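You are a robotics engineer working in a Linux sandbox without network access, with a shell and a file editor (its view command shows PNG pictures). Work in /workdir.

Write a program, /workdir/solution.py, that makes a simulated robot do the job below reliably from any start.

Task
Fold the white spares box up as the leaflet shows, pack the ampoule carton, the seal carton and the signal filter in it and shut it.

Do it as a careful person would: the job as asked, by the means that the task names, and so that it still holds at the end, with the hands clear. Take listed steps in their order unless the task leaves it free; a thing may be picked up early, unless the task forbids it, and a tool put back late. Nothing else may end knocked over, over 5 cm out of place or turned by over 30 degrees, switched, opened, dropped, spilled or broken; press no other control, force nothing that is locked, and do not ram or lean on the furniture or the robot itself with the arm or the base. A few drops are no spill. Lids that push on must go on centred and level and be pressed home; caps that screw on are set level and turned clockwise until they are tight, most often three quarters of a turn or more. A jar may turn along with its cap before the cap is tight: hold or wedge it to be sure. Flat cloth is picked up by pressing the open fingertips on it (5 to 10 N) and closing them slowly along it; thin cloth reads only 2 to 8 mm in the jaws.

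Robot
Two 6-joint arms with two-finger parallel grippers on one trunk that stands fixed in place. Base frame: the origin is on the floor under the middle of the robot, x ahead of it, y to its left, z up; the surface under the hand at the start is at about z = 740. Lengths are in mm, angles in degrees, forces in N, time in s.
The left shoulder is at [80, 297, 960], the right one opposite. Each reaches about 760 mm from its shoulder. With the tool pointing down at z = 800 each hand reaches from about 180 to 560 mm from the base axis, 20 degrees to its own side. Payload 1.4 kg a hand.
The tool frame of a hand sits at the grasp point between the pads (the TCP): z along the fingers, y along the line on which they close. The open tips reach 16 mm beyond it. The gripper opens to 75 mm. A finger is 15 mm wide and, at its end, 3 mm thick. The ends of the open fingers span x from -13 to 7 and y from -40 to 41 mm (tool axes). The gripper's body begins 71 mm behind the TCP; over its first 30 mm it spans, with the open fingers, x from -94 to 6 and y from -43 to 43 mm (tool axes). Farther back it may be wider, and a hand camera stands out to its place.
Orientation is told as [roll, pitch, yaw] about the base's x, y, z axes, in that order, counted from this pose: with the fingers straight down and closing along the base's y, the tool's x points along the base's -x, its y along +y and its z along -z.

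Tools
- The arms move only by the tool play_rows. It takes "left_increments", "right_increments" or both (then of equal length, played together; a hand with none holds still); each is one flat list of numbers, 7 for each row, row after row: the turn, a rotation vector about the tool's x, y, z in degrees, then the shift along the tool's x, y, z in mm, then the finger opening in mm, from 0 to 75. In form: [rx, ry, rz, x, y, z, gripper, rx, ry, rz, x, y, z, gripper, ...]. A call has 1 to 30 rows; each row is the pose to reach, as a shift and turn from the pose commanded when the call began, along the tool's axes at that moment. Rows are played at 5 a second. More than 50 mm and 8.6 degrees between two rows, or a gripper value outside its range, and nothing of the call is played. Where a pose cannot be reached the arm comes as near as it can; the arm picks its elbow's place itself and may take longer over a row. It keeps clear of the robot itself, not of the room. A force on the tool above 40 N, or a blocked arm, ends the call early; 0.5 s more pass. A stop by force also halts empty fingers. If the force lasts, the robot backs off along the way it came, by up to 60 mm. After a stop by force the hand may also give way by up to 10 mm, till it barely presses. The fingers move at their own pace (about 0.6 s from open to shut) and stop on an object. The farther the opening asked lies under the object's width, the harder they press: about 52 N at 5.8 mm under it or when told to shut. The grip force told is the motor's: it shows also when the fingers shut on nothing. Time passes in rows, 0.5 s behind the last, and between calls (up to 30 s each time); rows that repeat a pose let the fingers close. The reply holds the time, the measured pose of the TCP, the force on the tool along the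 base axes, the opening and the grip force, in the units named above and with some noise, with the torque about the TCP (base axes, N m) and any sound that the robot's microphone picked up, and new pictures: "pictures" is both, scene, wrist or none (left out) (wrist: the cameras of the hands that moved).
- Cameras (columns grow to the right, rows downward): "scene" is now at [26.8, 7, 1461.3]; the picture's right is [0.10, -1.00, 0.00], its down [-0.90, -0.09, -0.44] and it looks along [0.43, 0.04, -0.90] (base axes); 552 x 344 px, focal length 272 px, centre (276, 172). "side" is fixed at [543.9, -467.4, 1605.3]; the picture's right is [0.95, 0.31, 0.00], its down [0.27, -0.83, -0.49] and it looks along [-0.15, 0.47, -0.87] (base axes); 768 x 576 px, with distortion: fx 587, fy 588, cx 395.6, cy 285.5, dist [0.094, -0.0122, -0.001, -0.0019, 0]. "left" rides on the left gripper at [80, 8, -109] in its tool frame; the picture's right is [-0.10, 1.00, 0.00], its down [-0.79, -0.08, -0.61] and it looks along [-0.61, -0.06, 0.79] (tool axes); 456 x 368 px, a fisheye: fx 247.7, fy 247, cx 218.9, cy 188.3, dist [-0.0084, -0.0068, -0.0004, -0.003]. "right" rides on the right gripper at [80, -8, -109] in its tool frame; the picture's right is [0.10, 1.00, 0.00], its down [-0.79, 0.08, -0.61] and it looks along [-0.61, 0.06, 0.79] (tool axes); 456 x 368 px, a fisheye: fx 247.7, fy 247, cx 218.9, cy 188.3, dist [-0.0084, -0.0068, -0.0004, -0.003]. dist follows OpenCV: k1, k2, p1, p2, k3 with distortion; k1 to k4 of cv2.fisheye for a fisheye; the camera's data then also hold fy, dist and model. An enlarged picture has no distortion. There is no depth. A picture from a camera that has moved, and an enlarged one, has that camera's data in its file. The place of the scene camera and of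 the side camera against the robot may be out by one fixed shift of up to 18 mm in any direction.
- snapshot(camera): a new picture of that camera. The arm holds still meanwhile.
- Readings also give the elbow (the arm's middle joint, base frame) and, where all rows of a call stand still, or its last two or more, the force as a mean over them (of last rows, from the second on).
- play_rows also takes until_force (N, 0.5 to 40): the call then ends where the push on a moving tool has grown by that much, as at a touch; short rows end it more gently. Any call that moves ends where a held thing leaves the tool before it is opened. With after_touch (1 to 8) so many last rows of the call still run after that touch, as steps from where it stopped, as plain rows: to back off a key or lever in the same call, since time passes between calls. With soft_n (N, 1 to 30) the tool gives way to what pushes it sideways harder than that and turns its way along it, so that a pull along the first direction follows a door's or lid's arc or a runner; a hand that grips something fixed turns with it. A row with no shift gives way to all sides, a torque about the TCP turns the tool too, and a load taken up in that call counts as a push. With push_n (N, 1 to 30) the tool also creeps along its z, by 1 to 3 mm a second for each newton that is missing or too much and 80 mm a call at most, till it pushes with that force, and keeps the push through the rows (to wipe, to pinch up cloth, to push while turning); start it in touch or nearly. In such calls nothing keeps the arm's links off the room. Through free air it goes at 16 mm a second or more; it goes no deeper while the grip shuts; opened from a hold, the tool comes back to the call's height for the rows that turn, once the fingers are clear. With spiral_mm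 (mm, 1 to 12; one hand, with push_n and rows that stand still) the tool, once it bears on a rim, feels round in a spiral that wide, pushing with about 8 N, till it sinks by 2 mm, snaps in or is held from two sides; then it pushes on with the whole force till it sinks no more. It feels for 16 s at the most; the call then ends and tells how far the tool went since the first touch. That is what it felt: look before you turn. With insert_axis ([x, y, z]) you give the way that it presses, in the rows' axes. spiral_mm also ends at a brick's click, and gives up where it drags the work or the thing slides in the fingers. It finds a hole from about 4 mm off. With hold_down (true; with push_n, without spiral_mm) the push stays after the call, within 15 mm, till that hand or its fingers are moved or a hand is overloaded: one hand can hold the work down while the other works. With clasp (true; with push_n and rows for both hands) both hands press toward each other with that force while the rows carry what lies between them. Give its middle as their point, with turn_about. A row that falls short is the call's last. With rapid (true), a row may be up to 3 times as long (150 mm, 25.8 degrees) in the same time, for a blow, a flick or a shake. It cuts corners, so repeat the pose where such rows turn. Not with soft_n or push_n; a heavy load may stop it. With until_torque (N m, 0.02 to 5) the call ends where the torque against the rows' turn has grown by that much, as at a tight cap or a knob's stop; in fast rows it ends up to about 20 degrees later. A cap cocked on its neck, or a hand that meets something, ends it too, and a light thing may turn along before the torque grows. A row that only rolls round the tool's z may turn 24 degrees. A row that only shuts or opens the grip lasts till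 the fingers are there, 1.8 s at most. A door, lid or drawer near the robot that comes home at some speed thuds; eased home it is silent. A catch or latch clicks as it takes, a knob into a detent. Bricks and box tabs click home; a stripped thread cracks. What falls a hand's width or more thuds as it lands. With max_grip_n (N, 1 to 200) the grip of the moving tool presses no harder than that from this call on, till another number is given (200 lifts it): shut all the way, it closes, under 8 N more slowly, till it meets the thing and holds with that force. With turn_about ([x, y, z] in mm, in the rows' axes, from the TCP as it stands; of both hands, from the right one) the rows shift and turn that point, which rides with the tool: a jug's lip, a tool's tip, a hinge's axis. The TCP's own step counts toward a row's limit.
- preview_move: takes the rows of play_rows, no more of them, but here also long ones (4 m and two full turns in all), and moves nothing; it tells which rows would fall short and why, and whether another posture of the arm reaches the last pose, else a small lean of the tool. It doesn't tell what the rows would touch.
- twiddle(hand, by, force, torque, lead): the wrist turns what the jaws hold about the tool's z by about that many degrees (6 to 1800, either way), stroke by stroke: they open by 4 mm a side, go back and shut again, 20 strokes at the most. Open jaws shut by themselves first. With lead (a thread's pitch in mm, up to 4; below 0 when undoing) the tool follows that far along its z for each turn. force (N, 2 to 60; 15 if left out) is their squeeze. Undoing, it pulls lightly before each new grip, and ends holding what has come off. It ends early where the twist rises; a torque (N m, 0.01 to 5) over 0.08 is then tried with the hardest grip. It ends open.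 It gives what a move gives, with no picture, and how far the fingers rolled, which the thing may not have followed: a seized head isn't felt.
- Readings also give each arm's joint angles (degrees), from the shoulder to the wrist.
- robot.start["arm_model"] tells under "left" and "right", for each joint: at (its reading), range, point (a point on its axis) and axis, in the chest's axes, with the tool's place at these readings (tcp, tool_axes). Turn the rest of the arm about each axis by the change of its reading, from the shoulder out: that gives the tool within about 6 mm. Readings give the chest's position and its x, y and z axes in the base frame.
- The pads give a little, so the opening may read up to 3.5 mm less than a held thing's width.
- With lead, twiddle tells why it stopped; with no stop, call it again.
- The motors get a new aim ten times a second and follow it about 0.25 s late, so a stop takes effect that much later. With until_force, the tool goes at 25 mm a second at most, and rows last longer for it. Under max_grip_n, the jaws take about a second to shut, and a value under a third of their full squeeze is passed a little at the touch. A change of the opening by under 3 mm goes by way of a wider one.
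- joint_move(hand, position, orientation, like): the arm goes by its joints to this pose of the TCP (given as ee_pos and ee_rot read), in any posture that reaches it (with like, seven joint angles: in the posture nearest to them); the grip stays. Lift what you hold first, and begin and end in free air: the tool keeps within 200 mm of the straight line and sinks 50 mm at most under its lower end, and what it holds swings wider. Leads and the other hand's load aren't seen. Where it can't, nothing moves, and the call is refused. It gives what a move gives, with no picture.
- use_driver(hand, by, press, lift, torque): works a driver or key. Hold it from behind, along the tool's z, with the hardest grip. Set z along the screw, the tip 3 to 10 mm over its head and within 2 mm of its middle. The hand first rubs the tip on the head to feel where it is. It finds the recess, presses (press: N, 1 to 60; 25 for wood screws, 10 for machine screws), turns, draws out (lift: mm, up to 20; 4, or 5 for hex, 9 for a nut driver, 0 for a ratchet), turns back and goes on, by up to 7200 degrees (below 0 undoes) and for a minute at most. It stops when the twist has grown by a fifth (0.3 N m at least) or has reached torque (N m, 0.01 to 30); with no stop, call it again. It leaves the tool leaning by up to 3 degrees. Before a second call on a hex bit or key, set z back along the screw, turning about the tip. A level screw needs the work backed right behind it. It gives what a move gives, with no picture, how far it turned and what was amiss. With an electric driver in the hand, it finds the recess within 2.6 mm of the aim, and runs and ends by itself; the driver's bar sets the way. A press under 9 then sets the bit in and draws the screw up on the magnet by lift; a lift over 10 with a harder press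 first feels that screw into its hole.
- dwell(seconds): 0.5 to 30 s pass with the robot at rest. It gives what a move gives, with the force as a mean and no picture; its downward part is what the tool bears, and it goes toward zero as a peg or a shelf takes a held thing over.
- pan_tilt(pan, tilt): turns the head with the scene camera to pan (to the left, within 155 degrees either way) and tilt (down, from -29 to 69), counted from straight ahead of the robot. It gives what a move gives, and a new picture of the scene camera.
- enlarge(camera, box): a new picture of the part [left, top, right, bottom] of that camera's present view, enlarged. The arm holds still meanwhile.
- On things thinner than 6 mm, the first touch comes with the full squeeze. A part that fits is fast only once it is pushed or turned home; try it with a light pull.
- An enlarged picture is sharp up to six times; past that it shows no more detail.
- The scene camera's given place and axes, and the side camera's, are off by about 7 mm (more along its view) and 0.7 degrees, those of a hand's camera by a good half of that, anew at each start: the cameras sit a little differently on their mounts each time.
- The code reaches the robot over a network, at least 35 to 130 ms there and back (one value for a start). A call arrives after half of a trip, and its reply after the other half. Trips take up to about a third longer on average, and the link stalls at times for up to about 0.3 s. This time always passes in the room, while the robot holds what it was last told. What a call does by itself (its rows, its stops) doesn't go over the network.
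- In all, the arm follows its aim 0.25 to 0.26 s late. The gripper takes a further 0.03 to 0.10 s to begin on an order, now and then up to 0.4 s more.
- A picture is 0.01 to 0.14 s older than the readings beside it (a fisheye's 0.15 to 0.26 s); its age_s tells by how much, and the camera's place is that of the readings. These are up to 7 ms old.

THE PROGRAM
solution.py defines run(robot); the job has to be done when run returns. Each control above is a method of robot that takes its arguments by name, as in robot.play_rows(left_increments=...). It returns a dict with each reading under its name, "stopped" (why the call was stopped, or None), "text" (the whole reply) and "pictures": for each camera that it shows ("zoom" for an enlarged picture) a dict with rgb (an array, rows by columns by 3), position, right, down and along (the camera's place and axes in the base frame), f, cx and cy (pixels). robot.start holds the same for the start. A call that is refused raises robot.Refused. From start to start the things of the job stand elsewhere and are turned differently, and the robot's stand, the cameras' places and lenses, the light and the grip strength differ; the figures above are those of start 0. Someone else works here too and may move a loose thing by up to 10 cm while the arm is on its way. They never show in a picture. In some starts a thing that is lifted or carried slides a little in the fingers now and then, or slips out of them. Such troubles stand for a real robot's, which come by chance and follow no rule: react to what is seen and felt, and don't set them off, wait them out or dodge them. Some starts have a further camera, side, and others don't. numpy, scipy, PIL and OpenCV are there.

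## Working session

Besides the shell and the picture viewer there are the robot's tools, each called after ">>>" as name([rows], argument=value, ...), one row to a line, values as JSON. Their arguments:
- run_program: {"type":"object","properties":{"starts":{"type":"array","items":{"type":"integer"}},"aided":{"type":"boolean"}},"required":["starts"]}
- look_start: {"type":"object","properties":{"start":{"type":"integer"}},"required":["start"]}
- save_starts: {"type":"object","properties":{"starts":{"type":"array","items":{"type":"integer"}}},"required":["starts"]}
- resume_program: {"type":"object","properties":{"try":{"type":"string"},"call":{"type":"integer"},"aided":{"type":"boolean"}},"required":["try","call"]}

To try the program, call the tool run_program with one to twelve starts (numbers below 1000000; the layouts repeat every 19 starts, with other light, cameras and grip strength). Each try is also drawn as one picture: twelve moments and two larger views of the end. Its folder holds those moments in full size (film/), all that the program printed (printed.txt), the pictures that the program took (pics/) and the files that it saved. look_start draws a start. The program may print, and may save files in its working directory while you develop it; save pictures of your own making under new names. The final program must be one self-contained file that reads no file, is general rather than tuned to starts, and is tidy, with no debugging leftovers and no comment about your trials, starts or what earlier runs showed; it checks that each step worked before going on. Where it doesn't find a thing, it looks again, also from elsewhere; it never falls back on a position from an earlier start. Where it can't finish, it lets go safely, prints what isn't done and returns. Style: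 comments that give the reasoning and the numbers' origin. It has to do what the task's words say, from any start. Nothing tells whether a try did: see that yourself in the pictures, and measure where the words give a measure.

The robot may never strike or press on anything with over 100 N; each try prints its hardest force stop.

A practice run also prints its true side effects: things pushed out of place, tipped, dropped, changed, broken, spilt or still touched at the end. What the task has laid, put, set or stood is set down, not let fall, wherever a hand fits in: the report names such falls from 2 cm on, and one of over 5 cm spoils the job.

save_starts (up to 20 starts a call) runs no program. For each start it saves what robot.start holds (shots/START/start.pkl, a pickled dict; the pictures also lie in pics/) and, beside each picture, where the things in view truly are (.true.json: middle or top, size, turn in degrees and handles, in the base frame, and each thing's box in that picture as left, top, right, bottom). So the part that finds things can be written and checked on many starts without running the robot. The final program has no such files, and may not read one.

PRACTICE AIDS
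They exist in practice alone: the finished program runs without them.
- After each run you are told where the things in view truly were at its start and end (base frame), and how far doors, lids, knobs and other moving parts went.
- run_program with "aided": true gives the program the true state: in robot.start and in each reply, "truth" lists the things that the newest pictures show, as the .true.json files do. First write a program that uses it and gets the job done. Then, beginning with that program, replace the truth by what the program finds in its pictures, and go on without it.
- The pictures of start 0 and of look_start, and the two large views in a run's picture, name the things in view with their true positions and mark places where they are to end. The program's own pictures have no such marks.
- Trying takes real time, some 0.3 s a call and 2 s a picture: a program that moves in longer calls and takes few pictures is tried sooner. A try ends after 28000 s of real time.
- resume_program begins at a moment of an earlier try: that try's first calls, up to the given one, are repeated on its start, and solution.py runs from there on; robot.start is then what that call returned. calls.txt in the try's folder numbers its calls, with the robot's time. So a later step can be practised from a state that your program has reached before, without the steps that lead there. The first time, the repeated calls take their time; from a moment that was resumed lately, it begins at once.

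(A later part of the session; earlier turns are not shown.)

>>> run_program(starts=[57,59,60,61,62,63,64,65,67,68,73,75], aided=true)

```text
start 57: the program ran to its end; ended at 1394 s after 734 calls; force stops 0; side effects: none; picture: runs/074_start57/film.png
truly, at the start (base frame, mm): white spares box middle [404.0, 127.0, 741.0], turned -171.0 degrees; ampoule carton middle [305.0, -240.0, 750.0], turned 169.0 degrees; white spares box inside top [404.0, 125.0, 743.0], turned -171.0 degrees; seal carton middle [448.0, -326.0, 750.0], turned 103.0 degrees; signal filter middle [331.0, 407.0, 750.0], turned -118.0 degrees; white spares box right lid wing middle [320.0, -97.0, 741.0], turned to 0.0 degrees (shut 90.0, open 0.0); white spares box right side middle [279.0, 108.0, 741.0], turned to 0.0 degrees (shut 90.0, open 0.0); white spares box right front ear middle [264.0, 214.0, 741.0], turned to -0.0 degrees (shut 90.0, open 0.0); white spares box right back ear middle [295.0, 4.0, 741.0], turned to 0.0 degrees (shut 90.0, open 0.0); white spares box front wall middle [388.0, 231.0, 741.0], turned to -0.0 degrees (shut 90.0, open 0.0); white spares box wall top middle [384.0, 259.0, 741.0], turned to -0.0 degrees (shut 90.0, open 0.0); white spares box lid middle [434.0, -77.0, 741.0], turned to 0.0 degrees (shut 90.0, open 0.0); white spares box inner wall middle [380.0, 285.0, 741.0], turned to 0.0 degrees (shut 90.0, open 0.0); white spares box back wall middle [419.0, 22.0, 741.0], turned to -0.0 degrees (shut 90.0, open 0.0); white spares box lid flap middle [448.0, -172.0, 741.0], turned to 0.0 degrees (shut 90.0, open 0.0); white spares box left side middle [528.0, 145.0, 741.0], turned to 0.0 degrees (shut 90.0, open 0.0)
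truly, at the end (base frame, mm): white spares box middle [351.0, 41.0, 741.0], turned 180.0 degrees; ampoule carton middle [373.0, 13.0, 753.0], turned -179.0 degrees; white spares box inside top [351.0, 40.0, 743.0], turned 180.0 degrees; seal carton middle [375.0, 73.0, 753.0], turned 180.0 degrees; signal filter middle [293.0, 41.0, 753.0], turned 90.0 degrees
truly, parts that move: white spares box right lid wing turns from 90 (shut) to 0 (open) degrees: 0 at the start, 0 to 156.7 on the way, 91.8 at the end; white spares box right side turns from 90 (shut) to 0 (open) degrees: 0 at the start, 0 to 146.7 on the way, 90.3 at the end; white spares box right front ear turns from 90 (shut) to 0 (open) degrees: -0 at the start, -24.6 to 157.1 on the way, 89.6 at the end; white spares box right back ear turns from 90 (shut) to 0 (open) degrees: 0 at the start, -25 to 158 on the way, 89.5 at the end; white spares box front wall turns from 90 (shut) to 0 (open) degrees: -0 at the start, -7.2 to 90.6 on the way, 89.5 at the end; white spares box wall top turns from 90 (shut) to 0 (open) degrees: -0 at the start, -0.2 to 98.1 on the way, 80.4 at the end; white spares box lid turns from 90 (shut) to 0 (open) degrees: 0 at the start, -0.3 to 93.4 on the way, 93.4 at the end; white spares box inner wall turns from 90 (shut) to 0 (open) degrees: 0 at the start, 0 to 108.5 on the way, 98.6 at the end

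start 59: the program ran to its end; ended at 1154 s after 622 calls; force stops 7, the hardest at 40 N; side effects: none; picture: runs/074_start59/film.png
truly, at the start (base frame, mm): white spares box middle [283.0, 9.0, 741.0], turned -16.0 degrees; ampoule carton middle [266.0, -285.0, 750.0], turned -22.0 degrees; white spares box inside top [284.0, 11.0, 743.0], turned -16.0 degrees; seal carton middle [488.0, -267.0, 750.0], turned 60.0 degrees; signal filter middle [237.0, 529.0, 750.0], turned -36.0 degrees; white spares box right front ear middle [374.0, -128.0, 741.0], turned to -0.0 degrees (shut 90.0, open 0.0); white spares box inner wall middle [239.0, -144.0, 741.0], turned to -0.0 degrees (shut 90.0, open 0.0); white spares box wall top middle [247.0, -119.0, 741.0], turned to -0.0 degrees (shut 90.0, open 0.0); white spares box back wall middle [312.0, 111.0, 741.0], turned to -0.0 degrees (shut 90.0, open 0.0); white spares box front wall middle [254.0, -92.0, 741.0], turned to -0.0 degrees (shut 90.0, open 0.0); white spares box lid middle [340.0, 208.0, 741.0], turned to 0.0 degrees (shut 90.0, open 0.0); white spares box right side middle [404.0, -25.0, 741.0], turned to 0.0 degrees (shut 90.0, open 0.0); white spares box left back ear middle [191.0, 145.0, 741.0], turned to 0.0 degrees (shut 90.0, open 0.0); white spares box left lid wing middle [229.0, 242.0, 741.0], turned to 0.0 degrees (shut 90.0, open 0.0); white spares box right back ear middle [433.0, 76.0, 741.0], turned to 0.0 degrees (shut 90.0, open 0.0); white spares box right lid wing middle [451.0, 179.0, 741.0], turned to 0.0 degrees (shut 90.0, open 0.0)
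truly, at the end (base frame, mm): white spares box middle [374.0, -99.0, 741.0], turned 8.0 degrees; ampoule carton middle [281.0, -377.0, 750.0], turned -89.0 degrees; white spares box inside top [374.0, -97.0, 743.0], turned 8.0 degrees; seal carton middle [359.0, -379.0, 750.0], turned -89.0 degrees; signal filter middle [338.0, -480.0, 750.0], turned 0.0 degrees
truly, parts that move: white spares box right front ear turns from 90 (shut) to 0 (open) degrees: -0 at the start, -15.3 to 157.3 on the way, 89.6 at the end; white spares box inner wall turns from 90 (shut) to 0 (open) degrees: -0 at the start, -0 to 109.9 on the way, 98.7 at the end; white spares box wall top turns from 90 (shut) to 0 (open) degrees: -0 at the start, -0.1 to 97.9 on the way, 80.3 at the end; white spares box back wall turns from 90 (shut) to 0 (open) degrees: -0 at the start, -2 to 35.3 on the way, 10.1 at the end; white spares box front wall turns from 90 (shut) to 0 (open) degrees: -0 at the start, -5 to 90.8 on the way, 89.5 at the end; white spares box lid turns from 90 (shut) to 0 (open) degrees: 0 at the start, -0.3 to 126.1 on the way, 71.8 at the end; white spares box right side turns from 90 (shut) to 0 (open) degrees: 0 at the start, 0 to 143.3 on the way, 88.7 at the end; white spares box left back ear turns from 90 (shut) to 0 (open) degrees: 0 at the start, -29.1 to 158.3 on the way, 89.8 at the end
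FAILED raise_back Trouble('the box is not where it was thought to be')

start 60: the program ran to its end; ended at 1372 s after 699 calls; force stops 1, the hardest at 40 N; side effects: none; picture: runs/074_start60/film.png
truly, at the start (base frame, mm): white spares box middle [276.0, 56.0, 741.0], turned 0.0 degrees; ampoule carton middle [282.0, -290.0, 750.0], turned 163.0 degrees; white spares box inside top [276.0, 58.0, 743.0], turned 0.0 degrees; seal carton middle [265.0, -193.0, 750.0], turned -138.0 degrees; signal filter middle [325.0, 508.0, 750.0], turned 18.0 degrees; white spares box lid middle [277.0, 262.0, 741.0], turned to 0.0 degrees (shut 90.0, open 0.0); white spares box inner wall middle [275.0, -104.0, 741.0], turned to -0.0 degrees (shut 90.0, open 0.0); white spares box back wall middle [276.0, 162.0, 741.0], turned to -0.0 degrees (shut 90.0, open 0.0); white spares box wall top middle [275.0, -77.0, 741.0], turned to -0.0 degrees (shut 90.0, open 0.0); white spares box right lid wing middle [392.0, 265.0, 741.0], turned to 0.0 degrees (shut 90.0, open 0.0); white spares box front wall middle [275.0, -50.0, 741.0], turned to -0.0 degrees (shut 90.0, open 0.0); white spares box right back ear middle [402.0, 161.0, 741.0], turned to 0.0 degrees (shut 90.0, open 0.0); white spares box lid flap middle [277.0, 359.0, 741.0], turned to 0.0 degrees (shut 90.0, open 0.0); white spares box left front ear middle [150.0, -51.0, 741.0], turned to -0.0 degrees (shut 90.0, open 0.0); white spares box left lid wing middle [162.0, 266.0, 741.0], turned to 0.0 degrees (shut 90.0, open 0.0); white spares box right front ear middle [401.0, -52.0, 741.0], turned to -0.0 degrees (shut 90.0, open 0.0)
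truly, at the end (base frame, mm): white spares box middle [357.0, -3.0, 741.0], turned 28.0 degrees; ampoule carton middle [363.0, -390.0, 750.0], turned 91.0 degrees; white spares box inside top [356.0, -1.0, 743.0], turned 28.0 degrees; seal carton middle [283.0, -393.0, 750.0], turned 94.0 degrees; signal filter middle [440.0, -383.0, 750.0], turned -88.0 degrees
truly, parts that move: white spares box lid turns from 90 (shut) to 0 (open) degrees: 0 at the start, -0.2 to 121.3 on the way, 68 at the end; white spares box inner wall turns from 90 (shut) to 0 (open) degrees: -0 at the start, -0 to 110.3 on the way, 99.5 at the end; white spares box back wall turns from 90 (shut) to 0 (open) degrees: -0 at the start, -1.6 to 35.2 on the way, 12 at the end; white spares box wall top turns from 90 (shut) to 0 (open) degrees: -0 at the start, -0.2 to 98.3 on the way, 79.5 at the end; white spares box right lid wing turns from 90 (shut) to 0 (open) degrees: 0 at the start, 0 to 1.1 on the way, 0.9 at the end; white spares box front wall turns from 90 (shut) to 0 (open) degrees: -0 at the start, -7.7 to 90.7 on the way, 89.5 at the end; white spares box right back ear turns from 90 (shut) to 0 (open) degrees: 0 at the start, -27.8 to 157.5 on the way, 88.8 at the end; white spares box lid flap turns from 90 (shut) to 0 (open) degrees: 0 at the start, -3.5 to 3.2 on the way, -1.1 at the end
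FAILED fold_lid Trouble('the box is not where it was thought to be')

start 61: the program ran to its end; ended at 1409 s after 723 calls; force stops 1, the hardest at 40 N; side effects: none; picture: runs/074_start61/film.png
truly, at the start (base frame, mm): white spares box middle [382.0, -148.0, 741.0], turned -15.0 degrees; ampoule carton middle [566.0, -363.0, 750.0], turned 128.0 degrees; white spares box inside top [383.0, -146.0, 743.0], turned -15.0 degrees; seal carton middle [407.0, -439.0, 750.0], turned 127.0 degrees; signal filter middle [346.0, 401.0, 750.0], turned -88.0 degrees; white spares box left back ear middle [289.0, -13.0, 741.0], turned to 0.0 degrees (shut 90.0, open 0.0); white spares box left lid wing middle [326.0, 85.0, 741.0], turned to 0.0 degrees (shut 90.0, open 0.0); white spares box left side middle [261.0, -114.0, 741.0], turned to 0.0 degrees (shut 90.0, open 0.0); white spares box lid middle [437.0, 51.0, 741.0], turned to 0.0 degrees (shut 90.0, open 0.0); white spares box back wall middle [410.0, -46.0, 741.0], turned to -0.0 degrees (shut 90.0, open 0.0); white spares box lid flap middle [462.0, 144.0, 741.0], turned to 0.0 degrees (shut 90.0, open 0.0); white spares box left front ear middle [233.0, -218.0, 741.0], turned to -0.0 degrees (shut 90.0, open 0.0); white spares box right lid wing middle [549.0, 24.0, 741.0], turned to 0.0 degrees (shut 90.0, open 0.0); white spares box right back ear middle [531.0, -80.0, 741.0], turned to 0.0 degrees (shut 90.0, open 0.0); white spares box front wall middle [354.0, -250.0, 741.0], turned to -0.0 degrees (shut 90.0, open 0.0); white spares box inner wall middle [340.0, -302.0, 741.0], turned to 0.0 degrees (shut 90.0, open 0.0)
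truly, at the end (base frame, mm): white spares box middle [349.0, -63.0, 741.0], turned -6.0 degrees; ampoule carton middle [366.0, -94.0, 753.0], turned 173.0 degrees; white spares box inside top [349.0, -62.0, 743.0], turned -6.0 degrees; seal carton middle [375.0, -31.0, 753.0], turned 174.0 degrees; signal filter middle [293.0, -58.0, 753.0], turned 84.0 degrees
truly, parts that move: white spares box left back ear turns from 90 (shut) to 0 (open) degrees: 0 at the start, -25.6 to 158.3 on the way, 89.5 at the end; white spares box left lid wing turns from 90 (shut) to 0 (open) degrees: 0 at the start, -2.4 to 158.3 on the way, 92.7 at the end; white spares box left side turns from 90 (shut) to 0 (open) degrees: 0 at the start, 0 to 146.9 on the way, 90.1 at the end; white spares box lid turns from 90 (shut) to 0 (open) degrees: 0 at the start, -0.4 to 93.7 on the way, 93.7 at the end; white spares box back wall turns from 90 (shut) to 0 (open) degrees: -0 at the start, -2.6 to 91.2 on the way, 87.5 at the end; white spares box lid flap turns from 90 (shut) to 0 (open) degrees: 0 at the start, -18.3 to 128.6 on the way, 86 at the end; white spares box left front ear turns from 90 (shut) to 0 (open) degrees: -0 at the start, -25.2 to 157 on the way, 89.6 at the end; white spares box right lid wing turns from 90 (shut) to 0 (open) degrees: 0 at the start, 0 to 155.8 on the way, 92.6 at the end

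start 62: the program ran to its end; ended at 1368 s after 691 calls; force stops 1, the hardest at 40 N; side effects: none; picture: runs/074_start62/film.png
truly, at the start (base frame, mm): white spares box middle [307.0, -70.0, 741.0], turned -6.0 degrees; ampoule carton middle [509.0, -298.0, 750.0], turned -23.0 degrees; white spares box inside top [307.0, -68.0, 743.0], turned -6.0 degrees; seal carton middle [403.0, -406.0, 750.0], turned 47.0 degrees; signal filter middle [267.0, 415.0, 750.0], turned -114.0 degrees; white spares box back wall middle [318.0, 35.0, 741.0], turned to -0.0 degrees (shut 90.0, open 0.0); white spares box left back ear middle [193.0, 48.0, 741.0], turned to 0.0 degrees (shut 90.0, open 0.0); white spares box lid middle [328.0, 135.0, 741.0], turned to 0.0 degrees (shut 90.0, open 0.0); white spares box left lid wing middle [214.0, 150.0, 741.0], turned to 0.0 degrees (shut 90.0, open 0.0); white spares box inner wall middle [290.0, -229.0, 741.0], turned to -0.0 degrees (shut 90.0, open 0.0); white spares box wall top middle [293.0, -202.0, 741.0], turned to -0.0 degrees (shut 90.0, open 0.0); white spares box left side middle [182.0, -57.0, 741.0], turned to 0.0 degrees (shut 90.0, open 0.0); white spares box front wall middle [295.0, -175.0, 741.0], turned to -0.0 degrees (shut 90.0, open 0.0); white spares box right front ear middle [420.0, -190.0, 741.0], turned to -0.0 degrees (shut 90.0, open 0.0); white spares box right back ear middle [442.0, 22.0, 741.0], turned to 0.0 degrees (shut 90.0, open 0.0); white spares box right lid wing middle [443.0, 126.0, 741.0], turned to 0.0 degrees (shut 90.0, open 0.0)
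truly, at the end (base frame, mm): white spares box middle [375.0, -78.0, 741.0], turned -7.0 degrees; ampoule carton middle [395.0, -108.0, 753.0], turned -6.0 degrees; white spares box inside top [375.0, -76.0, 743.0], turned -7.0 degrees; seal carton middle [405.0, -46.0, 753.0], turned 173.0 degrees; signal filter middle [320.0, -74.0, 753.0], turned -97.0 degrees
truly, parts that move: white spares box back wall turns from 90 (shut) to 0 (open) degrees: -0 at the start, -1.8 to 91.1 on the way, 87.8 at the end; white spares box left back ear turns from 90 (shut) to 0 (open) degrees: 0 at the start, -18.6 to 157.6 on the way, 92.4 at the end; white spares box lid turns from 90 (shut) to 0 (open) degrees: 0 at the start, -0.3 to 93.8 on the way, 93.8 at the end; white spares box left lid wing turns from 90 (shut) to 0 (open) degrees: 0 at the start, -0.8 to 153.9 on the way, 88.2 at the end; white spares box inner wall turns from 90 (shut) to 0 (open) degrees: -0 at the start, -0 to 110.5 on the way, 97.5 at the end; white spares box wall top turns from 90 (shut) to 0 (open) degrees: -0 at the start, -0.2 to 98.6 on the way, 81.6 at the end; white spares box left side turns from 90 (shut) to 0 (open) degrees: 0 at the start, 0 to 144.3 on the way, 90 at the end; white spares box front wall turns from 90 (shut) to 0 (open) degrees: -0 at the start, -3.6 to 90.9 on the way, 89.5 at the end

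start 63: the program ran to its end; ended at 1379 s after 740 calls; force stops 3, the hardest at 40 N; side effects: none; picture: runs/074_start63/film.png
truly, at the start (base frame, mm): white spares box middle [373.0, -38.0, 741.0], turned -3.0 degrees; ampoule carton middle [610.0, -187.0, 750.0], turned -157.0 degrees; white spares box inside top [373.0, -37.0, 743.0], turned -3.0 degrees; seal carton middle [504.0, -355.0, 750.0], turned 163.0 degrees; signal filter middle [425.0, 374.0, 750.0], turned 31.0 degrees; white spares box wall top middle [367.0, -171.0, 741.0], turned to -0.0 degrees (shut 90.0, open 0.0); white spares box front wall middle [369.0, -144.0, 741.0], turned to -0.0 degrees (shut 90.0, open 0.0); white spares box inner wall middle [366.0, -198.0, 741.0], turned to -0.0 degrees (shut 90.0, open 0.0); white spares box left front ear middle [243.0, -140.0, 741.0], turned to -0.0 degrees (shut 90.0, open 0.0); white spares box left back ear middle [253.0, 73.0, 741.0], turned to 0.0 degrees (shut 90.0, open 0.0); white spares box right front ear middle [494.0, -151.0, 741.0], turned to -0.0 degrees (shut 90.0, open 0.0); white spares box left side middle [248.0, -33.0, 741.0], turned to 0.0 degrees (shut 90.0, open 0.0); white spares box back wall middle [378.0, 67.0, 741.0], turned to -0.0 degrees (shut 90.0, open 0.0); white spares box left lid wing middle [267.0, 176.0, 741.0], turned to 0.0 degrees (shut 90.0, open 0.0); white spares box right side middle [499.0, -44.0, 741.0], turned to 0.0 degrees (shut 90.0, open 0.0); white spares box lid middle [383.0, 168.0, 741.0], turned to 0.0 degrees (shut 90.0, open 0.0)
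truly, at the end (base frame, mm): white spares box middle [354.0, -65.0, 741.0], turned -7.0 degrees; ampoule carton middle [373.0, -96.0, 753.0], turned 173.0 degrees; white spares box inside top [355.0, -63.0, 743.0], turned -7.0 degrees; seal carton middle [379.0, -35.0, 753.0], turned 173.0 degrees; signal filter middle [297.0, -58.0, 753.0], turned 83.0 degrees
truly, parts that move: white spares box wall top turns from 90 (shut) to 0 (open) degrees: -0 at the start, -0.2 to 98.1 on the way, 79.8 at the end; white spares box front wall turns from 90 (shut) to 0 (open) degrees: -0 at the start, -5 to 91.1 on the way, 89.5 at the end; white spares box inner wall turns from 90 (shut) to 0 (open) degrees: -0 at the start, -0 to 105.6 on the way, 99.2 at the end; white spares box left front ear turns from 90 (shut) to 0 (open) degrees: -0 at the start, -13.3 to 157.4 on the way, 89.6 at the end; white spares box left back ear turns from 90 (shut) to 0 (open) degrees: 0 at the start, -13.2 to 158.1 on the way, 89.4 at the end; white spares box right front ear turns from 90 (shut) to 0 (open) degrees: -0 at the start, -20.5 to 157.3 on the way, 89.6 at the end; white spares box left side turns from 90 (shut) to 0 (open) degrees: 0 at the start, 0 to 140.9 on the way, 90 at the end; white spares box back wall turns from 90 (shut) to 0 (open) degrees: -0 at the start, -2.5 to 91 on the way, 87.5 at the end

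start 64: the program ran to its end; ended at 1364 s after 675 calls; force stops 0; side effects: none; picture: runs/074_start64/film.png
truly, at the start (base frame, mm): white spares box middle [303.0, 63.0, 741.0], turned 8.0 degrees; ampoule carton middle [378.0, -218.0, 750.0], turned -76.0 degrees; white spares box inside top [302.0, 65.0, 743.0], turned 8.0 degrees; seal carton middle [467.0, -191.0, 750.0], turned -87.0 degrees; signal filter middle [418.0, 437.0, 750.0], turned 7.0 degrees; white spares box right back ear middle [413.0, 185.0, 741.0], turned to 0.0 degrees (shut 90.0, open 0.0); white spares box right lid wing middle [388.0, 287.0, 741.0], turned to 0.0 degrees (shut 90.0, open 0.0); white spares box back wall middle [288.0, 168.0, 741.0], turned to -0.0 degrees (shut 90.0, open 0.0); white spares box lid middle [274.0, 268.0, 741.0], turned to 0.0 degrees (shut 90.0, open 0.0); white spares box right side middle [427.0, 81.0, 741.0], turned to 0.0 degrees (shut 90.0, open 0.0); white spares box lid flap middle [261.0, 363.0, 741.0], turned to 0.0 degrees (shut 90.0, open 0.0); leaflet middle [636.0, 127.0, 873.0], turned -91.0 degrees; white spares box left lid wing middle [160.0, 255.0, 741.0], turned to 0.0 degrees (shut 90.0, open 0.0); white spares box left back ear middle [164.0, 150.0, 741.0], turned to 0.0 degrees (shut 90.0, open 0.0); white spares box right front ear middle [442.0, -26.0, 741.0], turned to -0.0 degrees (shut 90.0, open 0.0); white spares box front wall middle [317.0, -41.0, 741.0], turned to -0.0 degrees (shut 90.0, open 0.0)
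truly, at the end (base frame, mm): white spares box middle [367.0, -61.0, 741.0], turned 0.0 degrees; ampoule carton middle [390.0, -87.0, 753.0], turned 1.0 degrees; white spares box inside top [367.0, -59.0, 743.0], turned 0.0 degrees; seal carton middle [389.0, -29.0, 753.0], turned 0.0 degrees; signal filter middle [310.0, -59.0, 753.0], turned 90.0 degrees
truly, parts that move: white spares box right back ear turns from 90 (shut) to 0 (open) degrees: 0 at the start, -16.7 to 157.3 on the way, 90.2 at the end; white spares box right lid wing turns from 90 (shut) to 0 (open) degrees: 0 at the start, 0 to 156 on the way, 92.7 at the end; white spares box back wall turns from 90 (shut) to 0 (open) degrees: -0 at the start, -0.7 to 90.9 on the way, 87.6 at the end; white spares box lid turns from 90 (shut) to 0 (open) degrees: 0 at the start, -0.1 to 94.3 on the way, 94.3 at the end; white spares box right side turns from 90 (shut) to 0 (open) degrees: 0 at the start, 0 to 143.5 on the way, 89.6 at the end; white spares box lid flap turns from 90 (shut) to 0 (open) degrees: 0 at the start, -14.3 to 124.9 on the way, 85.5 at the end; white spares box left lid wing turns from 90 (shut) to 0 (open) degrees: 0 at the start, 0 to 154.6 on the way, 92.1 at the end; white spares box left back ear turns from 90 (shut) to 0 (open) degrees: 0 at the start, -22.4 to 157.9 on the way, 89.8 at the end

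start 65: the program ran to its end; ended at 1471 s after 755 calls; force stops 1, the hardest at 40 N; side effects: none; picture: runs/074_start65/film.png
truly, at the start (base frame, mm): white spares box middle [378.0, -17.0, 741.0], turned 5.0 degrees; ampoule carton middle [439.0, -276.0, 750.0], turned -4.0 degrees; white spares box inside top [378.0, -15.0, 743.0], turned 5.0 degrees; seal carton middle [300.0, -391.0, 750.0], turned 84.0 degrees; signal filter middle [335.0, 390.0, 750.0], turned 109.0 degrees; white spares box back wall middle [369.0, 89.0, 741.0], turned to -0.0 degrees (shut 90.0, open 0.0); white spares box left back ear middle [244.0, 78.0, 741.0], turned to 0.0 degrees (shut 90.0, open 0.0); white spares box lid middle [360.0, 189.0, 741.0], turned to 0.0 degrees (shut 90.0, open 0.0); white spares box left lid wing middle [245.0, 182.0, 741.0], turned to 0.0 degrees (shut 90.0, open 0.0); white spares box left side middle [252.0, -27.0, 741.0], turned to 0.0 degrees (shut 90.0, open 0.0); white spares box inner wall middle [391.0, -176.0, 741.0], turned to -0.0 degrees (shut 90.0, open 0.0); white spares box right back ear middle [494.0, 99.0, 741.0], turned to 0.0 degrees (shut 90.0, open 0.0); white spares box wall top middle [389.0, -149.0, 741.0], turned to -0.0 degrees (shut 90.0, open 0.0); white spares box left front ear middle [262.0, -134.0, 741.0], turned to -0.0 degrees (shut 90.0, open 0.0); white spares box front wall middle [387.0, -122.0, 741.0], turned to -0.0 degrees (shut 90.0, open 0.0); white spares box right lid wing middle [475.0, 202.0, 741.0], turned to 0.0 degrees (shut 90.0, open 0.0)
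truly, at the end (base frame, mm): white spares box middle [366.0, -74.0, 741.0], turned -1.0 degrees; ampoule carton middle [386.0, -99.0, 753.0], turned 0.0 degrees; white spares box inside top [366.0, -73.0, 743.0], turned -1.0 degrees; seal carton middle [390.0, -38.0, 753.0], turned 179.0 degrees; signal filter middle [309.0, -74.0, 753.0], turned -91.0 degrees
truly, parts that move: white spares box back wall turns from 90 (shut) to 0 (open) degrees: -0 at the start, -1.9 to 91.3 on the way, 87.6 at the end; white spares box left back ear turns from 90 (shut) to 0 (open) degrees: 0 at the start, -29 to 158 on the way, 89.6 at the end; white spares box lid turns from 90 (shut) to 0 (open) degrees: 0 at the start, -0.3 to 94.9 on the way, 94.9 at the end; white spares box left lid wing turns from 90 (shut) to 0 (open) degrees: 0 at the start, -0.7 to 154.9 on the way, 92.3 at the end; white spares box left side turns from 90 (shut) to 0 (open) degrees: 0 at the start, 0 to 148.3 on the way, 90.1 at the end; white spares box inner wall turns from 90 (shut) to 0 (open) degrees: -0 at the start, -0.1 to 108.6 on the way, 98.5 at the end; white spares box right back ear turns from 90 (shut) to 0 (open) degrees: 0 at the start, -27.3 to 157.9 on the way, 89.7 at the end; white spares box wall top turns from 90 (shut) to 0 (open) degrees: -0 at the start, -0.3 to 98.3 on the way, 80.6 at the end

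start 67: the program ran to its end; ended at 1040 s after 581 calls; force stops 1, the hardest at 40 N; side effects: none; picture: runs/074_start67/film.png
truly, at the start (base frame, mm): white spares box middle [428.0, -128.0, 741.0], turned -12.0 degrees; ampoule carton middle [343.0, -416.0, 750.0], turned -41.0 degrees; white spares box inside top [428.0, -127.0, 743.0], turned -12.0 degrees; seal carton middle [646.0, -366.0, 750.0], turned -137.0 degrees; signal filter middle [450.0, 271.0, 750.0], turned -106.0 degrees; white spares box left back ear middle [326.0, 0.0, 741.0], turned to 0.0 degrees (shut 90.0, open 0.0); white spares box inner wall middle [396.0, -285.0, 741.0], turned to -0.0 degrees (shut 90.0, open 0.0); white spares box wall top middle [401.0, -259.0, 741.0], turned to -0.0 degrees (shut 90.0, open 0.0); white spares box left side middle [305.0, -103.0, 741.0], turned to 0.0 degrees (shut 90.0, open 0.0); white spares box front wall middle [407.0, -232.0, 741.0], turned to -0.0 degrees (shut 90.0, open 0.0); white spares box left lid wing middle [357.0, 100.0, 741.0], turned to 0.0 degrees (shut 90.0, open 0.0); white spares box left front ear middle [283.0, -208.0, 741.0], turned to -0.0 degrees (shut 90.0, open 0.0); white spares box back wall middle [449.0, -25.0, 741.0], turned to -0.0 degrees (shut 90.0, open 0.0); white spares box right front ear middle [529.0, -259.0, 741.0], turned to -0.0 degrees (shut 90.0, open 0.0); white spares box lid middle [469.0, 74.0, 741.0], turned to 0.0 degrees (shut 90.0, open 0.0); white spares box lid flap middle [489.0, 168.0, 741.0], turned to 0.0 degrees (shut 90.0, open 0.0)
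truly, at the end (base frame, mm): white spares box middle [403.0, -82.0, 741.0], turned 7.0 degrees; ampoule carton middle [343.0, -416.0, 750.0], turned -41.0 degrees; white spares box inside top [403.0, -80.0, 743.0], turned 7.0 degrees; seal carton middle [646.0, -366.0, 750.0], turned -137.0 degrees; signal filter middle [397.0, -514.0, 750.0], turned -89.0 degrees
truly, parts that move: white spares box left back ear turns from 90 (shut) to 0 (open) degrees: 0 at the start, -27 to 158.7 on the way, 92 at the end; white spares box inner wall turns from 90 (shut) to 0 (open) degrees: -0 at the start, -0 to 107.4 on the way, 98.2 at the end; white spares box wall top turns from 90 (shut) to 0 (open) degrees: -0 at the start, -0.2 to 98.5 on the way, 80.9 at the end; white spares box left side turns from 90 (shut) to 0 (open) degrees: 0 at the start, 0 to 147.3 on the way, 90.5 at the end; white spares box front wall turns from 90 (shut) to 0 (open) degrees: -0 at the start, -6.5 to 90.9 on the way, 89.5 at the end; white spares box left lid wing turns from 90 (shut) to 0 (open) degrees: 0 at the start, 0 to 0.5 on the way, 0.4 at the end; white spares box left front ear turns from 90 (shut) to 0 (open) degrees: -0 at the start, -26.6 to 157.6 on the way, 89.6 at the end; white spares box back wall turns from 90 (shut) to 0 (open) degrees: -0 at the start, -1.3 to 35.1 on the way, 9.1 at the end
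FAILED raise_back Trouble('it did not come out right')

start 68: the program ran to its end; ended at 1416 s after 720 calls; force stops 2, the hardest at 40 N; side effects: none; picture: runs/074_start68/film.png
truly, at the start (base frame, mm): white spares box middle [419.0, -66.0, 741.0], turned 4.0 degrees; ampoule carton middle [333.0, -492.0, 750.0], turned -94.0 degrees; white spares box inside top [419.0, -64.0, 743.0], turned 4.0 degrees; seal carton middle [483.0, -355.0, 750.0], turned 173.0 degrees; signal filter middle [631.0, 226.0, 750.0], turned -100.0 degrees; white spares box left back ear middle [286.0, 29.0, 741.0], turned to 0.0 degrees (shut 90.0, open 0.0); white spares box left side middle [294.0, -75.0, 741.0], turned to 0.0 degrees (shut 90.0, open 0.0); white spares box left lid wing middle [288.0, 134.0, 741.0], turned to 0.0 degrees (shut 90.0, open 0.0); white spares box back wall middle [411.0, 40.0, 741.0], turned to -0.0 degrees (shut 90.0, open 0.0); white spares box lid middle [403.0, 140.0, 741.0], turned to 0.0 degrees (shut 90.0, open 0.0); white spares box left front ear middle [302.0, -183.0, 741.0], turned to -0.0 degrees (shut 90.0, open 0.0); white spares box inner wall middle [431.0, -225.0, 741.0], turned to -0.0 degrees (shut 90.0, open 0.0); white spares box wall top middle [429.0, -199.0, 741.0], turned to -0.0 degrees (shut 90.0, open 0.0); white spares box front wall middle [427.0, -171.0, 741.0], turned to -0.0 degrees (shut 90.0, open 0.0); white spares box lid flap middle [396.0, 236.0, 741.0], turned to 0.0 degrees (shut 90.0, open 0.0); white spares box right back ear middle [536.0, 49.0, 741.0], turned to 0.0 degrees (shut 90.0, open 0.0)
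truly, at the end (base frame, mm): white spares box middle [361.0, -61.0, 741.0], turned -6.0 degrees; ampoule carton middle [377.0, -90.0, 753.0], turned -5.0 degrees; white spares box inside top [361.0, -59.0, 743.0], turned -6.0 degrees; seal carton middle [379.0, -28.0, 753.0], turned 175.0 degrees; signal filter middle [304.0, -55.0, 753.0], turned 85.0 degrees
truly, parts that move: white spares box left back ear turns from 90 (shut) to 0 (open) degrees: 0 at the start, -18.9 to 157.6 on the way, 89.5 at the end; white spares box left side turns from 90 (shut) to 0 (open) degrees: 0 at the start, 0 to 142.8 on the way, 89.7 at the end; white spares box left lid wing turns from 90 (shut) to 0 (open) degrees: 0 at the start, -1.7 to 155.8 on the way, 90.9 at the end; white spares box back wall turns from 90 (shut) to 0 (open) degrees: -0 at the start, -1.1 to 91.3 on the way, 87.5 at the end; white spares box lid turns from 90 (shut) to 0 (open) degrees: 0 at the start, -0.2 to 94 on the way, 94 at the end; white spares box left front ear turns from 90 (shut) to 0 (open) degrees: -0 at the start, -18.9 to 157.8 on the way, 89.6 at the end; white spares box inner wall turns from 90 (shut) to 0 (open) degrees: -0 at the start, -0 to 112.9 on the way, 98.9 at the end; white spares box wall top turns from 90 (shut) to 0 (open) degrees: -0 at the start, -0.3 to 98 on the way, 80.1 at the end

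start 73: the program ran to its end; ended at 1425 s after 728 calls; force stops 0; side effects: none; picture: runs/074_start73/film.png
truly, at the start (base frame, mm): white spares box middle [379.0, -60.0, 741.0], turned -2.0 degrees; ampoule carton middle [331.0, -437.0, 750.0], turned -107.0 degrees; white spares box inside top [379.0, -58.0, 743.0], turned -2.0 degrees; seal carton middle [614.0, -366.0, 750.0], turned -179.0 degrees; signal filter middle [469.0, 313.0, 750.0], turned 12.0 degrees; white spares box left back ear middle [257.0, 50.0, 741.0], turned to 0.0 degrees (shut 90.0, open 0.0); white spares box left lid wing middle [271.0, 154.0, 741.0], turned to 0.0 degrees (shut 90.0, open 0.0); white spares box back wall middle [383.0, 46.0, 741.0], turned to -0.0 degrees (shut 90.0, open 0.0); white spares box left side middle [253.0, -55.0, 741.0], turned to 0.0 degrees (shut 90.0, open 0.0); white spares box lid middle [386.0, 147.0, 741.0], turned to 0.0 degrees (shut 90.0, open 0.0); white spares box inner wall middle [374.0, -219.0, 741.0], turned to -0.0 degrees (shut 90.0, open 0.0); white spares box left front ear middle [250.0, -163.0, 741.0], turned to -0.0 degrees (shut 90.0, open 0.0); white spares box wall top middle [374.0, -193.0, 741.0], turned to -0.0 degrees (shut 90.0, open 0.0); white spares box front wall middle [375.0, -165.0, 741.0], turned to -0.0 degrees (shut 90.0, open 0.0); white spares box lid flap middle [389.0, 243.0, 741.0], turned to 0.0 degrees (shut 90.0, open 0.0); white spares box right back ear middle [508.0, 41.0, 741.0], turned to 0.0 degrees (shut 90.0, open 0.0)
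truly, at the end (base frame, mm): white spares box middle [384.0, -50.0, 741.0], turned -7.0 degrees; ampoule carton middle [402.0, -81.0, 753.0], turned -7.0 degrees; white spares box inside top [384.0, -48.0, 743.0], turned -7.0 degrees; seal carton middle [411.0, -20.0, 753.0], turned 173.0 degrees; signal filter middle [328.0, -43.0, 753.0], turned 83.0 degrees
truly, parts that move: white spares box left back ear turns from 90 (shut) to 0 (open) degrees: 0 at the start, -22.3 to 157.5 on the way, 89.6 at the end; white spares box left lid wing turns from 90 (shut) to 0 (open) degrees: 0 at the start, 0 to 155 on the way, 92.6 at the end; white spares box back wall turns from 90 (shut) to 0 (open) degrees: -0 at the start, -2.1 to 91.3 on the way, 87.5 at the end; white spares box left side turns from 90 (shut) to 0 (open) degrees: 0 at the start, 0 to 145.7 on the way, 89.9 at the end; white spares box lid turns from 90 (shut) to 0 (open) degrees: 0 at the start, -0.2 to 94.3 on the way, 94.3 at the end; white spares box inner wall turns from 90 (shut) to 0 (open) degrees: -0 at the start, -0 to 111.6 on the way, 99 at the end; white spares box left front ear turns from 90 (shut) to 0 (open) degrees: -0 at the start, -21.9 to 156.9 on the way, 89.6 at the end; white spares box wall top turns from 90 (shut) to 0 (open) degrees: -0 at the start, -0.3 to 98.2 on the way, 80 at the end

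start 75: the program ran to its end; ended at 1123 s after 651 calls; force stops 2, the hardest at 40 N; side effects: none; picture: runs/074_start75/film.png
truly, at the start (base frame, mm): white spares box middle [370.0, -124.0, 741.0], turned 26.0 degrees; ampoule carton middle [248.0, -383.0, 750.0], turned -81.0 degrees; white spares box inside top [370.0, -123.0, 743.0], turned 26.0 degrees; seal carton middle [488.0, -501.0, 750.0], turned 48.0 degrees; signal filter middle [365.0, 234.0, 750.0], turned 18.0 degrees; white spares box left front ear middle [305.0, -276.0, 741.0], turned to -0.0 degrees (shut 90.0, open 0.0); white spares box back wall middle [324.0, -29.0, 741.0], turned to -0.0 degrees (shut 90.0, open 0.0); white spares box lid middle [280.0, 61.0, 741.0], turned to 0.0 degrees (shut 90.0, open 0.0); white spares box left back ear middle [212.0, -85.0, 741.0], turned to 0.0 degrees (shut 90.0, open 0.0); white spares box left lid wing middle [175.0, 13.0, 741.0], turned to 0.0 degrees (shut 90.0, open 0.0); white spares box left side middle [257.0, -179.0, 741.0], turned to 0.0 degrees (shut 90.0, open 0.0); white spares box front wall middle [417.0, -219.0, 741.0], turned to -0.0 degrees (shut 90.0, open 0.0); white spares box wall top middle [429.0, -244.0, 741.0], turned to -0.0 degrees (shut 90.0, open 0.0); white spares box inner wall middle [441.0, -268.0, 741.0], turned to -0.0 degrees (shut 90.0, open 0.0); white spares box lid flap middle [238.0, 147.0, 741.0], turned to 0.0 degrees (shut 90.0, open 0.0); white spares box right back ear middle [437.0, 25.0, 741.0], turned to 0.0 degrees (shut 90.0, open 0.0)
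truly, at the end (base frame, mm): white spares box middle [391.0, -90.0, 741.0], turned 7.0 degrees; ampoule carton middle [279.0, -401.0, 750.0], turned -90.0 degrees; white spares box inside top [391.0, -88.0, 743.0], turned 7.0 degrees; seal carton middle [488.0, -501.0, 750.0], turned 48.0 degrees; signal filter middle [319.0, -522.0, 750.0], turned -90.0 degrees
truly, parts that move: white spares box left front ear turns from 90 (shut) to 0 (open) degrees: -0 at the start, -27.6 to 157.2 on the way, 89.6 at the end; white spares box back wall turns from 90 (shut) to 0 (open) degrees: -0 at the start, -0.4 to 35.8 on the way, 9.4 at the end; white spares box lid turns from 90 (shut) to 0 (open) degrees: 0 at the start, -0.3 to 125.9 on the way, 72.1 at the end; white spares box left back ear turns from 90 (shut) to 0 (open) degrees: 0 at the start, -27.8 to 158.3 on the way, 91.3 at the end; white spares box left lid wing turns from 90 (shut) to 0 (open) degrees: 0 at the start, 0 to 0.2 on the way, 0.2 at the end; white spares box left side turns from 90 (shut) to 0 (open) degrees: 0 at the start, 0 to 147.7 on the way, 90.5 at the end; white spares box front wall turns from 90 (shut) to 0 (open) degrees: -0 at the start, -5.2 to 90.6 on the way, 89.5 at the end; white spares box wall top turns from 90 (shut) to 0 (open) degrees: -0 at the start, -0.3 to 98.4 on the way, 79 at the end
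FAILED raise_back Trouble('it did not come out right')
```

```bash
cd /workdir && for s in 59 60 67 75 57 61 63 64; do echo "=== $s"; sed -n '/MARK raise_back/,/MARK fold_lid/p' runs/074_start$s/log.txt | grep -E "^(off|held|way) " | head -9 | sed -E 's/ (fe[-+]|be[-+]|s[-+]|top|iw|fw)=[-0-9]+//g; s/ g [0-9. ]+/ /' | cut -c1-120; done
```

```text
=== 59
off l t923 [-40.7 297.6  12.4] F [ 1.2  1.2 -0.4] bw=3 lid=3 w+=1 | 374 -93 744 y7 t2
held l t929 [-41.2 297.5  12.3] F [-0.   1.2 -0.5] bw=4 | 374 -96 741 y7 t0
way l t935 [-34.1 300.5  35.1] F [-0.3 -0.1 -1.6] bw=7 fl=1 | 374 -96 741 y7 t0
way l t937 [-24.5 287.5  81.4] F [ 0.8  1.2 -2.5] bw=14 fl=2 | 374 -96 741 y7 t0
way l t938 [-18.7 262.  112.8] F [-0.9  1.9 -1.2] bw=18 lid=18 fl=3 | 374 -96 741 y7 t0
way l t939 [-13.8 229.  133.3] F [ 0.5  2.1 -0.9] bw=25 lid=22 fl=2 | 374 -96 741 y7 t0
way l t941 [ -7.5 194.2 160.7] F [-0.5  1.8 -1.3] bw=33 lid=29 fl=1 | 374 -96 741 y7 t0
way l t942 [ -3.9 152.  177.5] F [-3.7  2.3 -0.8] bw=35 lid=43 fl=1 | 374 -96 741 y7 t0
way l t944 [  2.4 126.6 135. ] F [1.3 2.1 1.9] bw=31 lid=57 fl=1 | 374 -96 741 y7 t0
=== 60
off l t1015 [-41.6 297.   13.2] F [ 0.1  0.4 -1.6] bw=3 lid=3 w+=1 | 382 -88 744 y8 t2
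held l t1021 [-41.6 297.1  13.2] F [ 0.3  2.  -1. ] bw=4 | 382 -89 741 y8 t0
way l t1026 [-34.7 299.7  36. ] F [-1.1 -0.7 -1.5] bw=7 fl=1 | 382 -90 741 y8 t0
way l t1028 [-24.3 286.4  81.9] F [-0.1  2.7 -2.4] bw=14 fl=2 | 382 -90 741 y8 t0
way l t1029 [-18.6 261.5 112.1] F [-2.9  0.7 -0.1] bw=18 lid=18 fl=3 | 382 -90 741 y8 t0
way l t1030 [-14.2 226.9 133.2] F [-3.1  2.   0.3] bw=24 lid=24 fl=2 | 382 -90 741 y8 t0
way l t1031 [ -8.2 194.1 159.7] F [ 0.4  1.3 -0.7] bw=32 lid=30 fl=2 | 382 -90 741 y8 t0
way l t1033 [ -2.5 151.8 177.5] F [ 5.   0.3 -0.3] bw=35 lid=43 fl=1 | 382 -90 741 y8 t0
way l t1034 [  2.7 125.7 135.2] F [0.5 0.6 4.2] bw=30 lid=58 fl=1 | 382 -90 741 y8 t0
=== 67
off l t788 [-39.8 298.8  11.8] F [ 0.5  1.1 -1.2] bw=3 lid=3 w+=1 | 403 -77 743 y7 t1
held l t793 [-39.8 298.8  12.1] F [ 0.8  1.3 -1. ] bw=4 | 404 -79 741 y7 t0
way l t799 [-34.1 301.2  36.6] F [-1.   1.1 -1.5] bw=7 fl=1 | 404 -79 741 y7 t0
way l t800 [-24.7 287.8  80.6] F [-3.2 -0.6 -0.8] bw=13 fl=2 | 404 -79 741 y7 t0
way l t801 [-16.8 261.9 110.9] F [ 0.4  2.  -1.9] bw=21 lid=14 fl=3 | 404 -79 741 y7 t0
way l t802 [-11.5 226.8 133. ] F [ 3.3  3.1 -1.6] bw=25 lid=23 fl=2 | 404 -79 741 y7 t0
way l t804 [ -6.7 194.6 157.8] F [ 0.3  0.4 -2.2] bw=30 lid=32 fl=1 | 404 -79 741 y7 t0
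way l t805 [ -6.5 153.4 176.2] F [-0.6  1.6 -0.1] bw=35 lid=42 fl=1 | 404 -79 741 y7 t0
way l t807 [  1.4 127.8 133.9] F [-0.1  2.5  2.8] bw=30 lid=56 fl=1 | 404 -79 741 y7 t0
=== 75
off l t867 [-41.7 298.4  12.4] F [ 0.2  1.1 -1. ] bw=3 lid=3 w+=1 | 390 -83 744 y7 t2
held l t872 [-41.4 298.3  12.4] F [ 1.4  0.9 -0.8] bw=4 | 390 -85 741 y7 t0
way l t879 [-34.7 301.3  35.7] F [ 0.2  0.9 -1.7] bw=7 fl=1 | 390 -85 741 y7 t0
way l t880 [-24.6 287.5  81.7] F [ 1.   2.1 -2.7] bw=14 fl=2 | 390 -85 741 y7 t0
way l t881 [-18.4 262.5 111.8] F [ 3.1  3.1 -0.8] bw=18 lid=18 fl=3 | 390 -85 741 y7 t0
way l t882 [-14.6 228.1 132.5] F [ 0.5  2.3 -3.5] bw=25 lid=23 fl=1 | 390 -86 741 y7 t0
way l t884 [ -9.1 194.4 159.8] F [-3.8  0.4 -0.6] bw=32 lid=29 fl=1 | 390 -86 741 y7 t0
way l t885 [ -7.  153.2 177.1] F [-0.1  1.6 -0.3] bw=36 lid=42 fl=1 | 390 -86 741 y7 t0
way l t887 [  2.2 126.5 134.3] F [1.5 1.4 2.7] bw=31 lid=57 fl=1 | 390 -86 741 y7 t0
=== 57
off r t840 [ 41.4 297.7  12.2] F [-0.1  1.  -0.1] bw=3 lid=3 w-=1 | 405 88 744 y173 t2
held r t845 [ 41.5 297.6  12.1] F [-0.3  0.9 -0.8] bw=4 | 405 91 741 y173 t0
way r t851 [ 33.9 300.9  35.3] F [ 0.3  2.4 -3.1] bw=7 fl=1 | 405 91 741 y173 t0
way r t853 [ 25.4 285.8  82. ] F [ 0.9  0.5 -1.7] bw=14 fl=2 | 406 91 741 y173 t0
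way r t854 [ 19.9 261.2 113. ] F [2.8 1.3 0. ] bw=19 lid=17 fl=3 | 406 91 741 y173 t0
way r t855 [ 14.1 228.4 132.4] F [3.7 2.3 0.3] bw=26 lid=22 fl=1 | 406 91 741 y173 t0
way r t856 [  7.8 193.5 161.6] F [ 1.9  1.4 -0.1] bw=36 lid=25 fl=1 | 406 91 741 y173 t0
way r t858 [  7.6 151.7 181. ] F [3.5 2.7 0.1] bw=44 lid=32 fl=1 | 406 91 741 y173 t0
way r t859 [ -0.8 128.  133. ] F [2.1 3.1 3.7] bw=50 lid=30 fl=1 | 406 91 741 y173 t0
=== 61
off l t849 [-40.4 296.4  10.3] F [ 1.   0.4 -0.7] bw=3 lid=3 w+=1 | 394 -68 744 y7 t2
held l t854 [-41.2 296.5  10.3] F [-0.8  1.6 -0.7] bw=4 | 394 -71 741 y7 t0
way l t860 [-34.9 299.7  35.7] F [-3.4 -0.6  0.9] bw=7 fl=1 | 394 -71 741 y7 t0
way l t862 [-22.1 288.4  82.4] F [ 2.6  2.6 -4. ] bw=14 fl=2 | 394 -71 741 y7 t0
way l t863 [-17.6 263.  111.9] F [ 0.7  2.3 -1.9] bw=21 lid=15 fl=3 | 394 -71 741 y7 t0
way l t864 [-10.6 229.2 133.9] F [ 4.6  2.6 -1.8] bw=26 lid=21 fl=2 | 395 -71 741 y7 t0
way l t866 [ -7.9 193.3 160.9] F [-0.1  1.6 -1. ] bw=35 lid=27 fl=2 | 395 -71 741 y7 t0
way l t867 [ -6.5 152.5 181.4] F [0.5 2.7 0.3] bw=46 lid=30 fl=2 | 395 -71 741 y7 t0
way l t869 [  1.8 126.8 132. ] F [1.9 2.6 2.5] bw=52 lid=28 fl=1 | 395 -71 741 y7 t0
=== 63
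off l t881 [-40.3 298.7  12. ] F [ 0.6  1.4 -0.9] bw=3 lid=3 w+=1 | 386 -98 744 y7 t2
held l t886 [-40.7 298.7  12.1] F [-0.   1.4 -0.7] bw=4 | 386 -100 741 y7 t0
way l t892 [-33.6 301.2  36.3] F [ 0.5 -0.4  0.3] bw=7 fl=1 | 386 -100 741 y7 t0
way l t894 [-24.7 286.1  82.4] F [-1.3  0.6 -2. ] bw=14 fl=2 | 386 -100 741 y7 t0
way l t895 [-18.8 261.3 112.8] F [-0.2  1.5 -0.7] bw=21 lid=14 fl=3 | 386 -100 741 y7 t0
way l t896 [-12.9 228.3 132.8] F [ 1.3  2.  -0.9] bw=28 lid=19 fl=2 | 386 -101 741 y7 t0
way l t898 [ -6.6 193.  161. ] F [-1.5  1.6  0.1] bw=36 lid=25 fl=1 | 386 -101 741 y7 t0
way l t899 [ -6.5 151.8 182.2] F [-3.2  2.4  1.1] bw=48 lid=27 fl=1 | 386 -101 741 y7 t0
way l t900 [  3.  127.7 131.1] F [3.1 1.2 0.2] bw=55 lid=24 fl=1 | 386 -101 741 y7 t0
=== 64
off l t825 [-41.8 297.7  12.6] F [0.2 1.1 0. ] bw=3 lid=3 w+=1 | 398 -82 744 y6 t2
held l t830 [-41.7 297.9  12.2] F [ 0.5  1.6 -1.6] bw=4 | 399 -84 741 y6 t0
way l t836 [-35.2 300.3  34. ] F [-0.9  0.5 -1.8] bw=7 fl=1 | 399 -84 741 y6 t0
way l t838 [-26.7 286.9  81.7] F [-2.7  0.3 -0.4] bw=13 fl=2 | 399 -84 741 y6 t0
way l t839 [-18.5 261.4 111.4] F [0.6 2.5 0.6] bw=21 lid=14 fl=3 | 399 -84 741 y6 t0
way l t840 [-12.6 228.7 131.4] F [ 1.4  3.2 -1.1] bw=27 lid=19 fl=2 | 399 -84 741 y6 t0
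way l t842 [ -3.9 194.6 157.2] F [-1.1  0.8 -1.1] bw=39 lid=20 fl=1 | 399 -84 741 y6 t0
way l t843 [ -2.9 154.5 174.1] F [-0.   1.4 -1.1] bw=52 lid=20 fl=1 | 399 -84 741 y6 t0
way l t845 [ -3.3 129.6 125.9] F [-4.9  2.2  1.4] bw=57 lid=18 fl=1 | 399 -84 741 y6 t0
```

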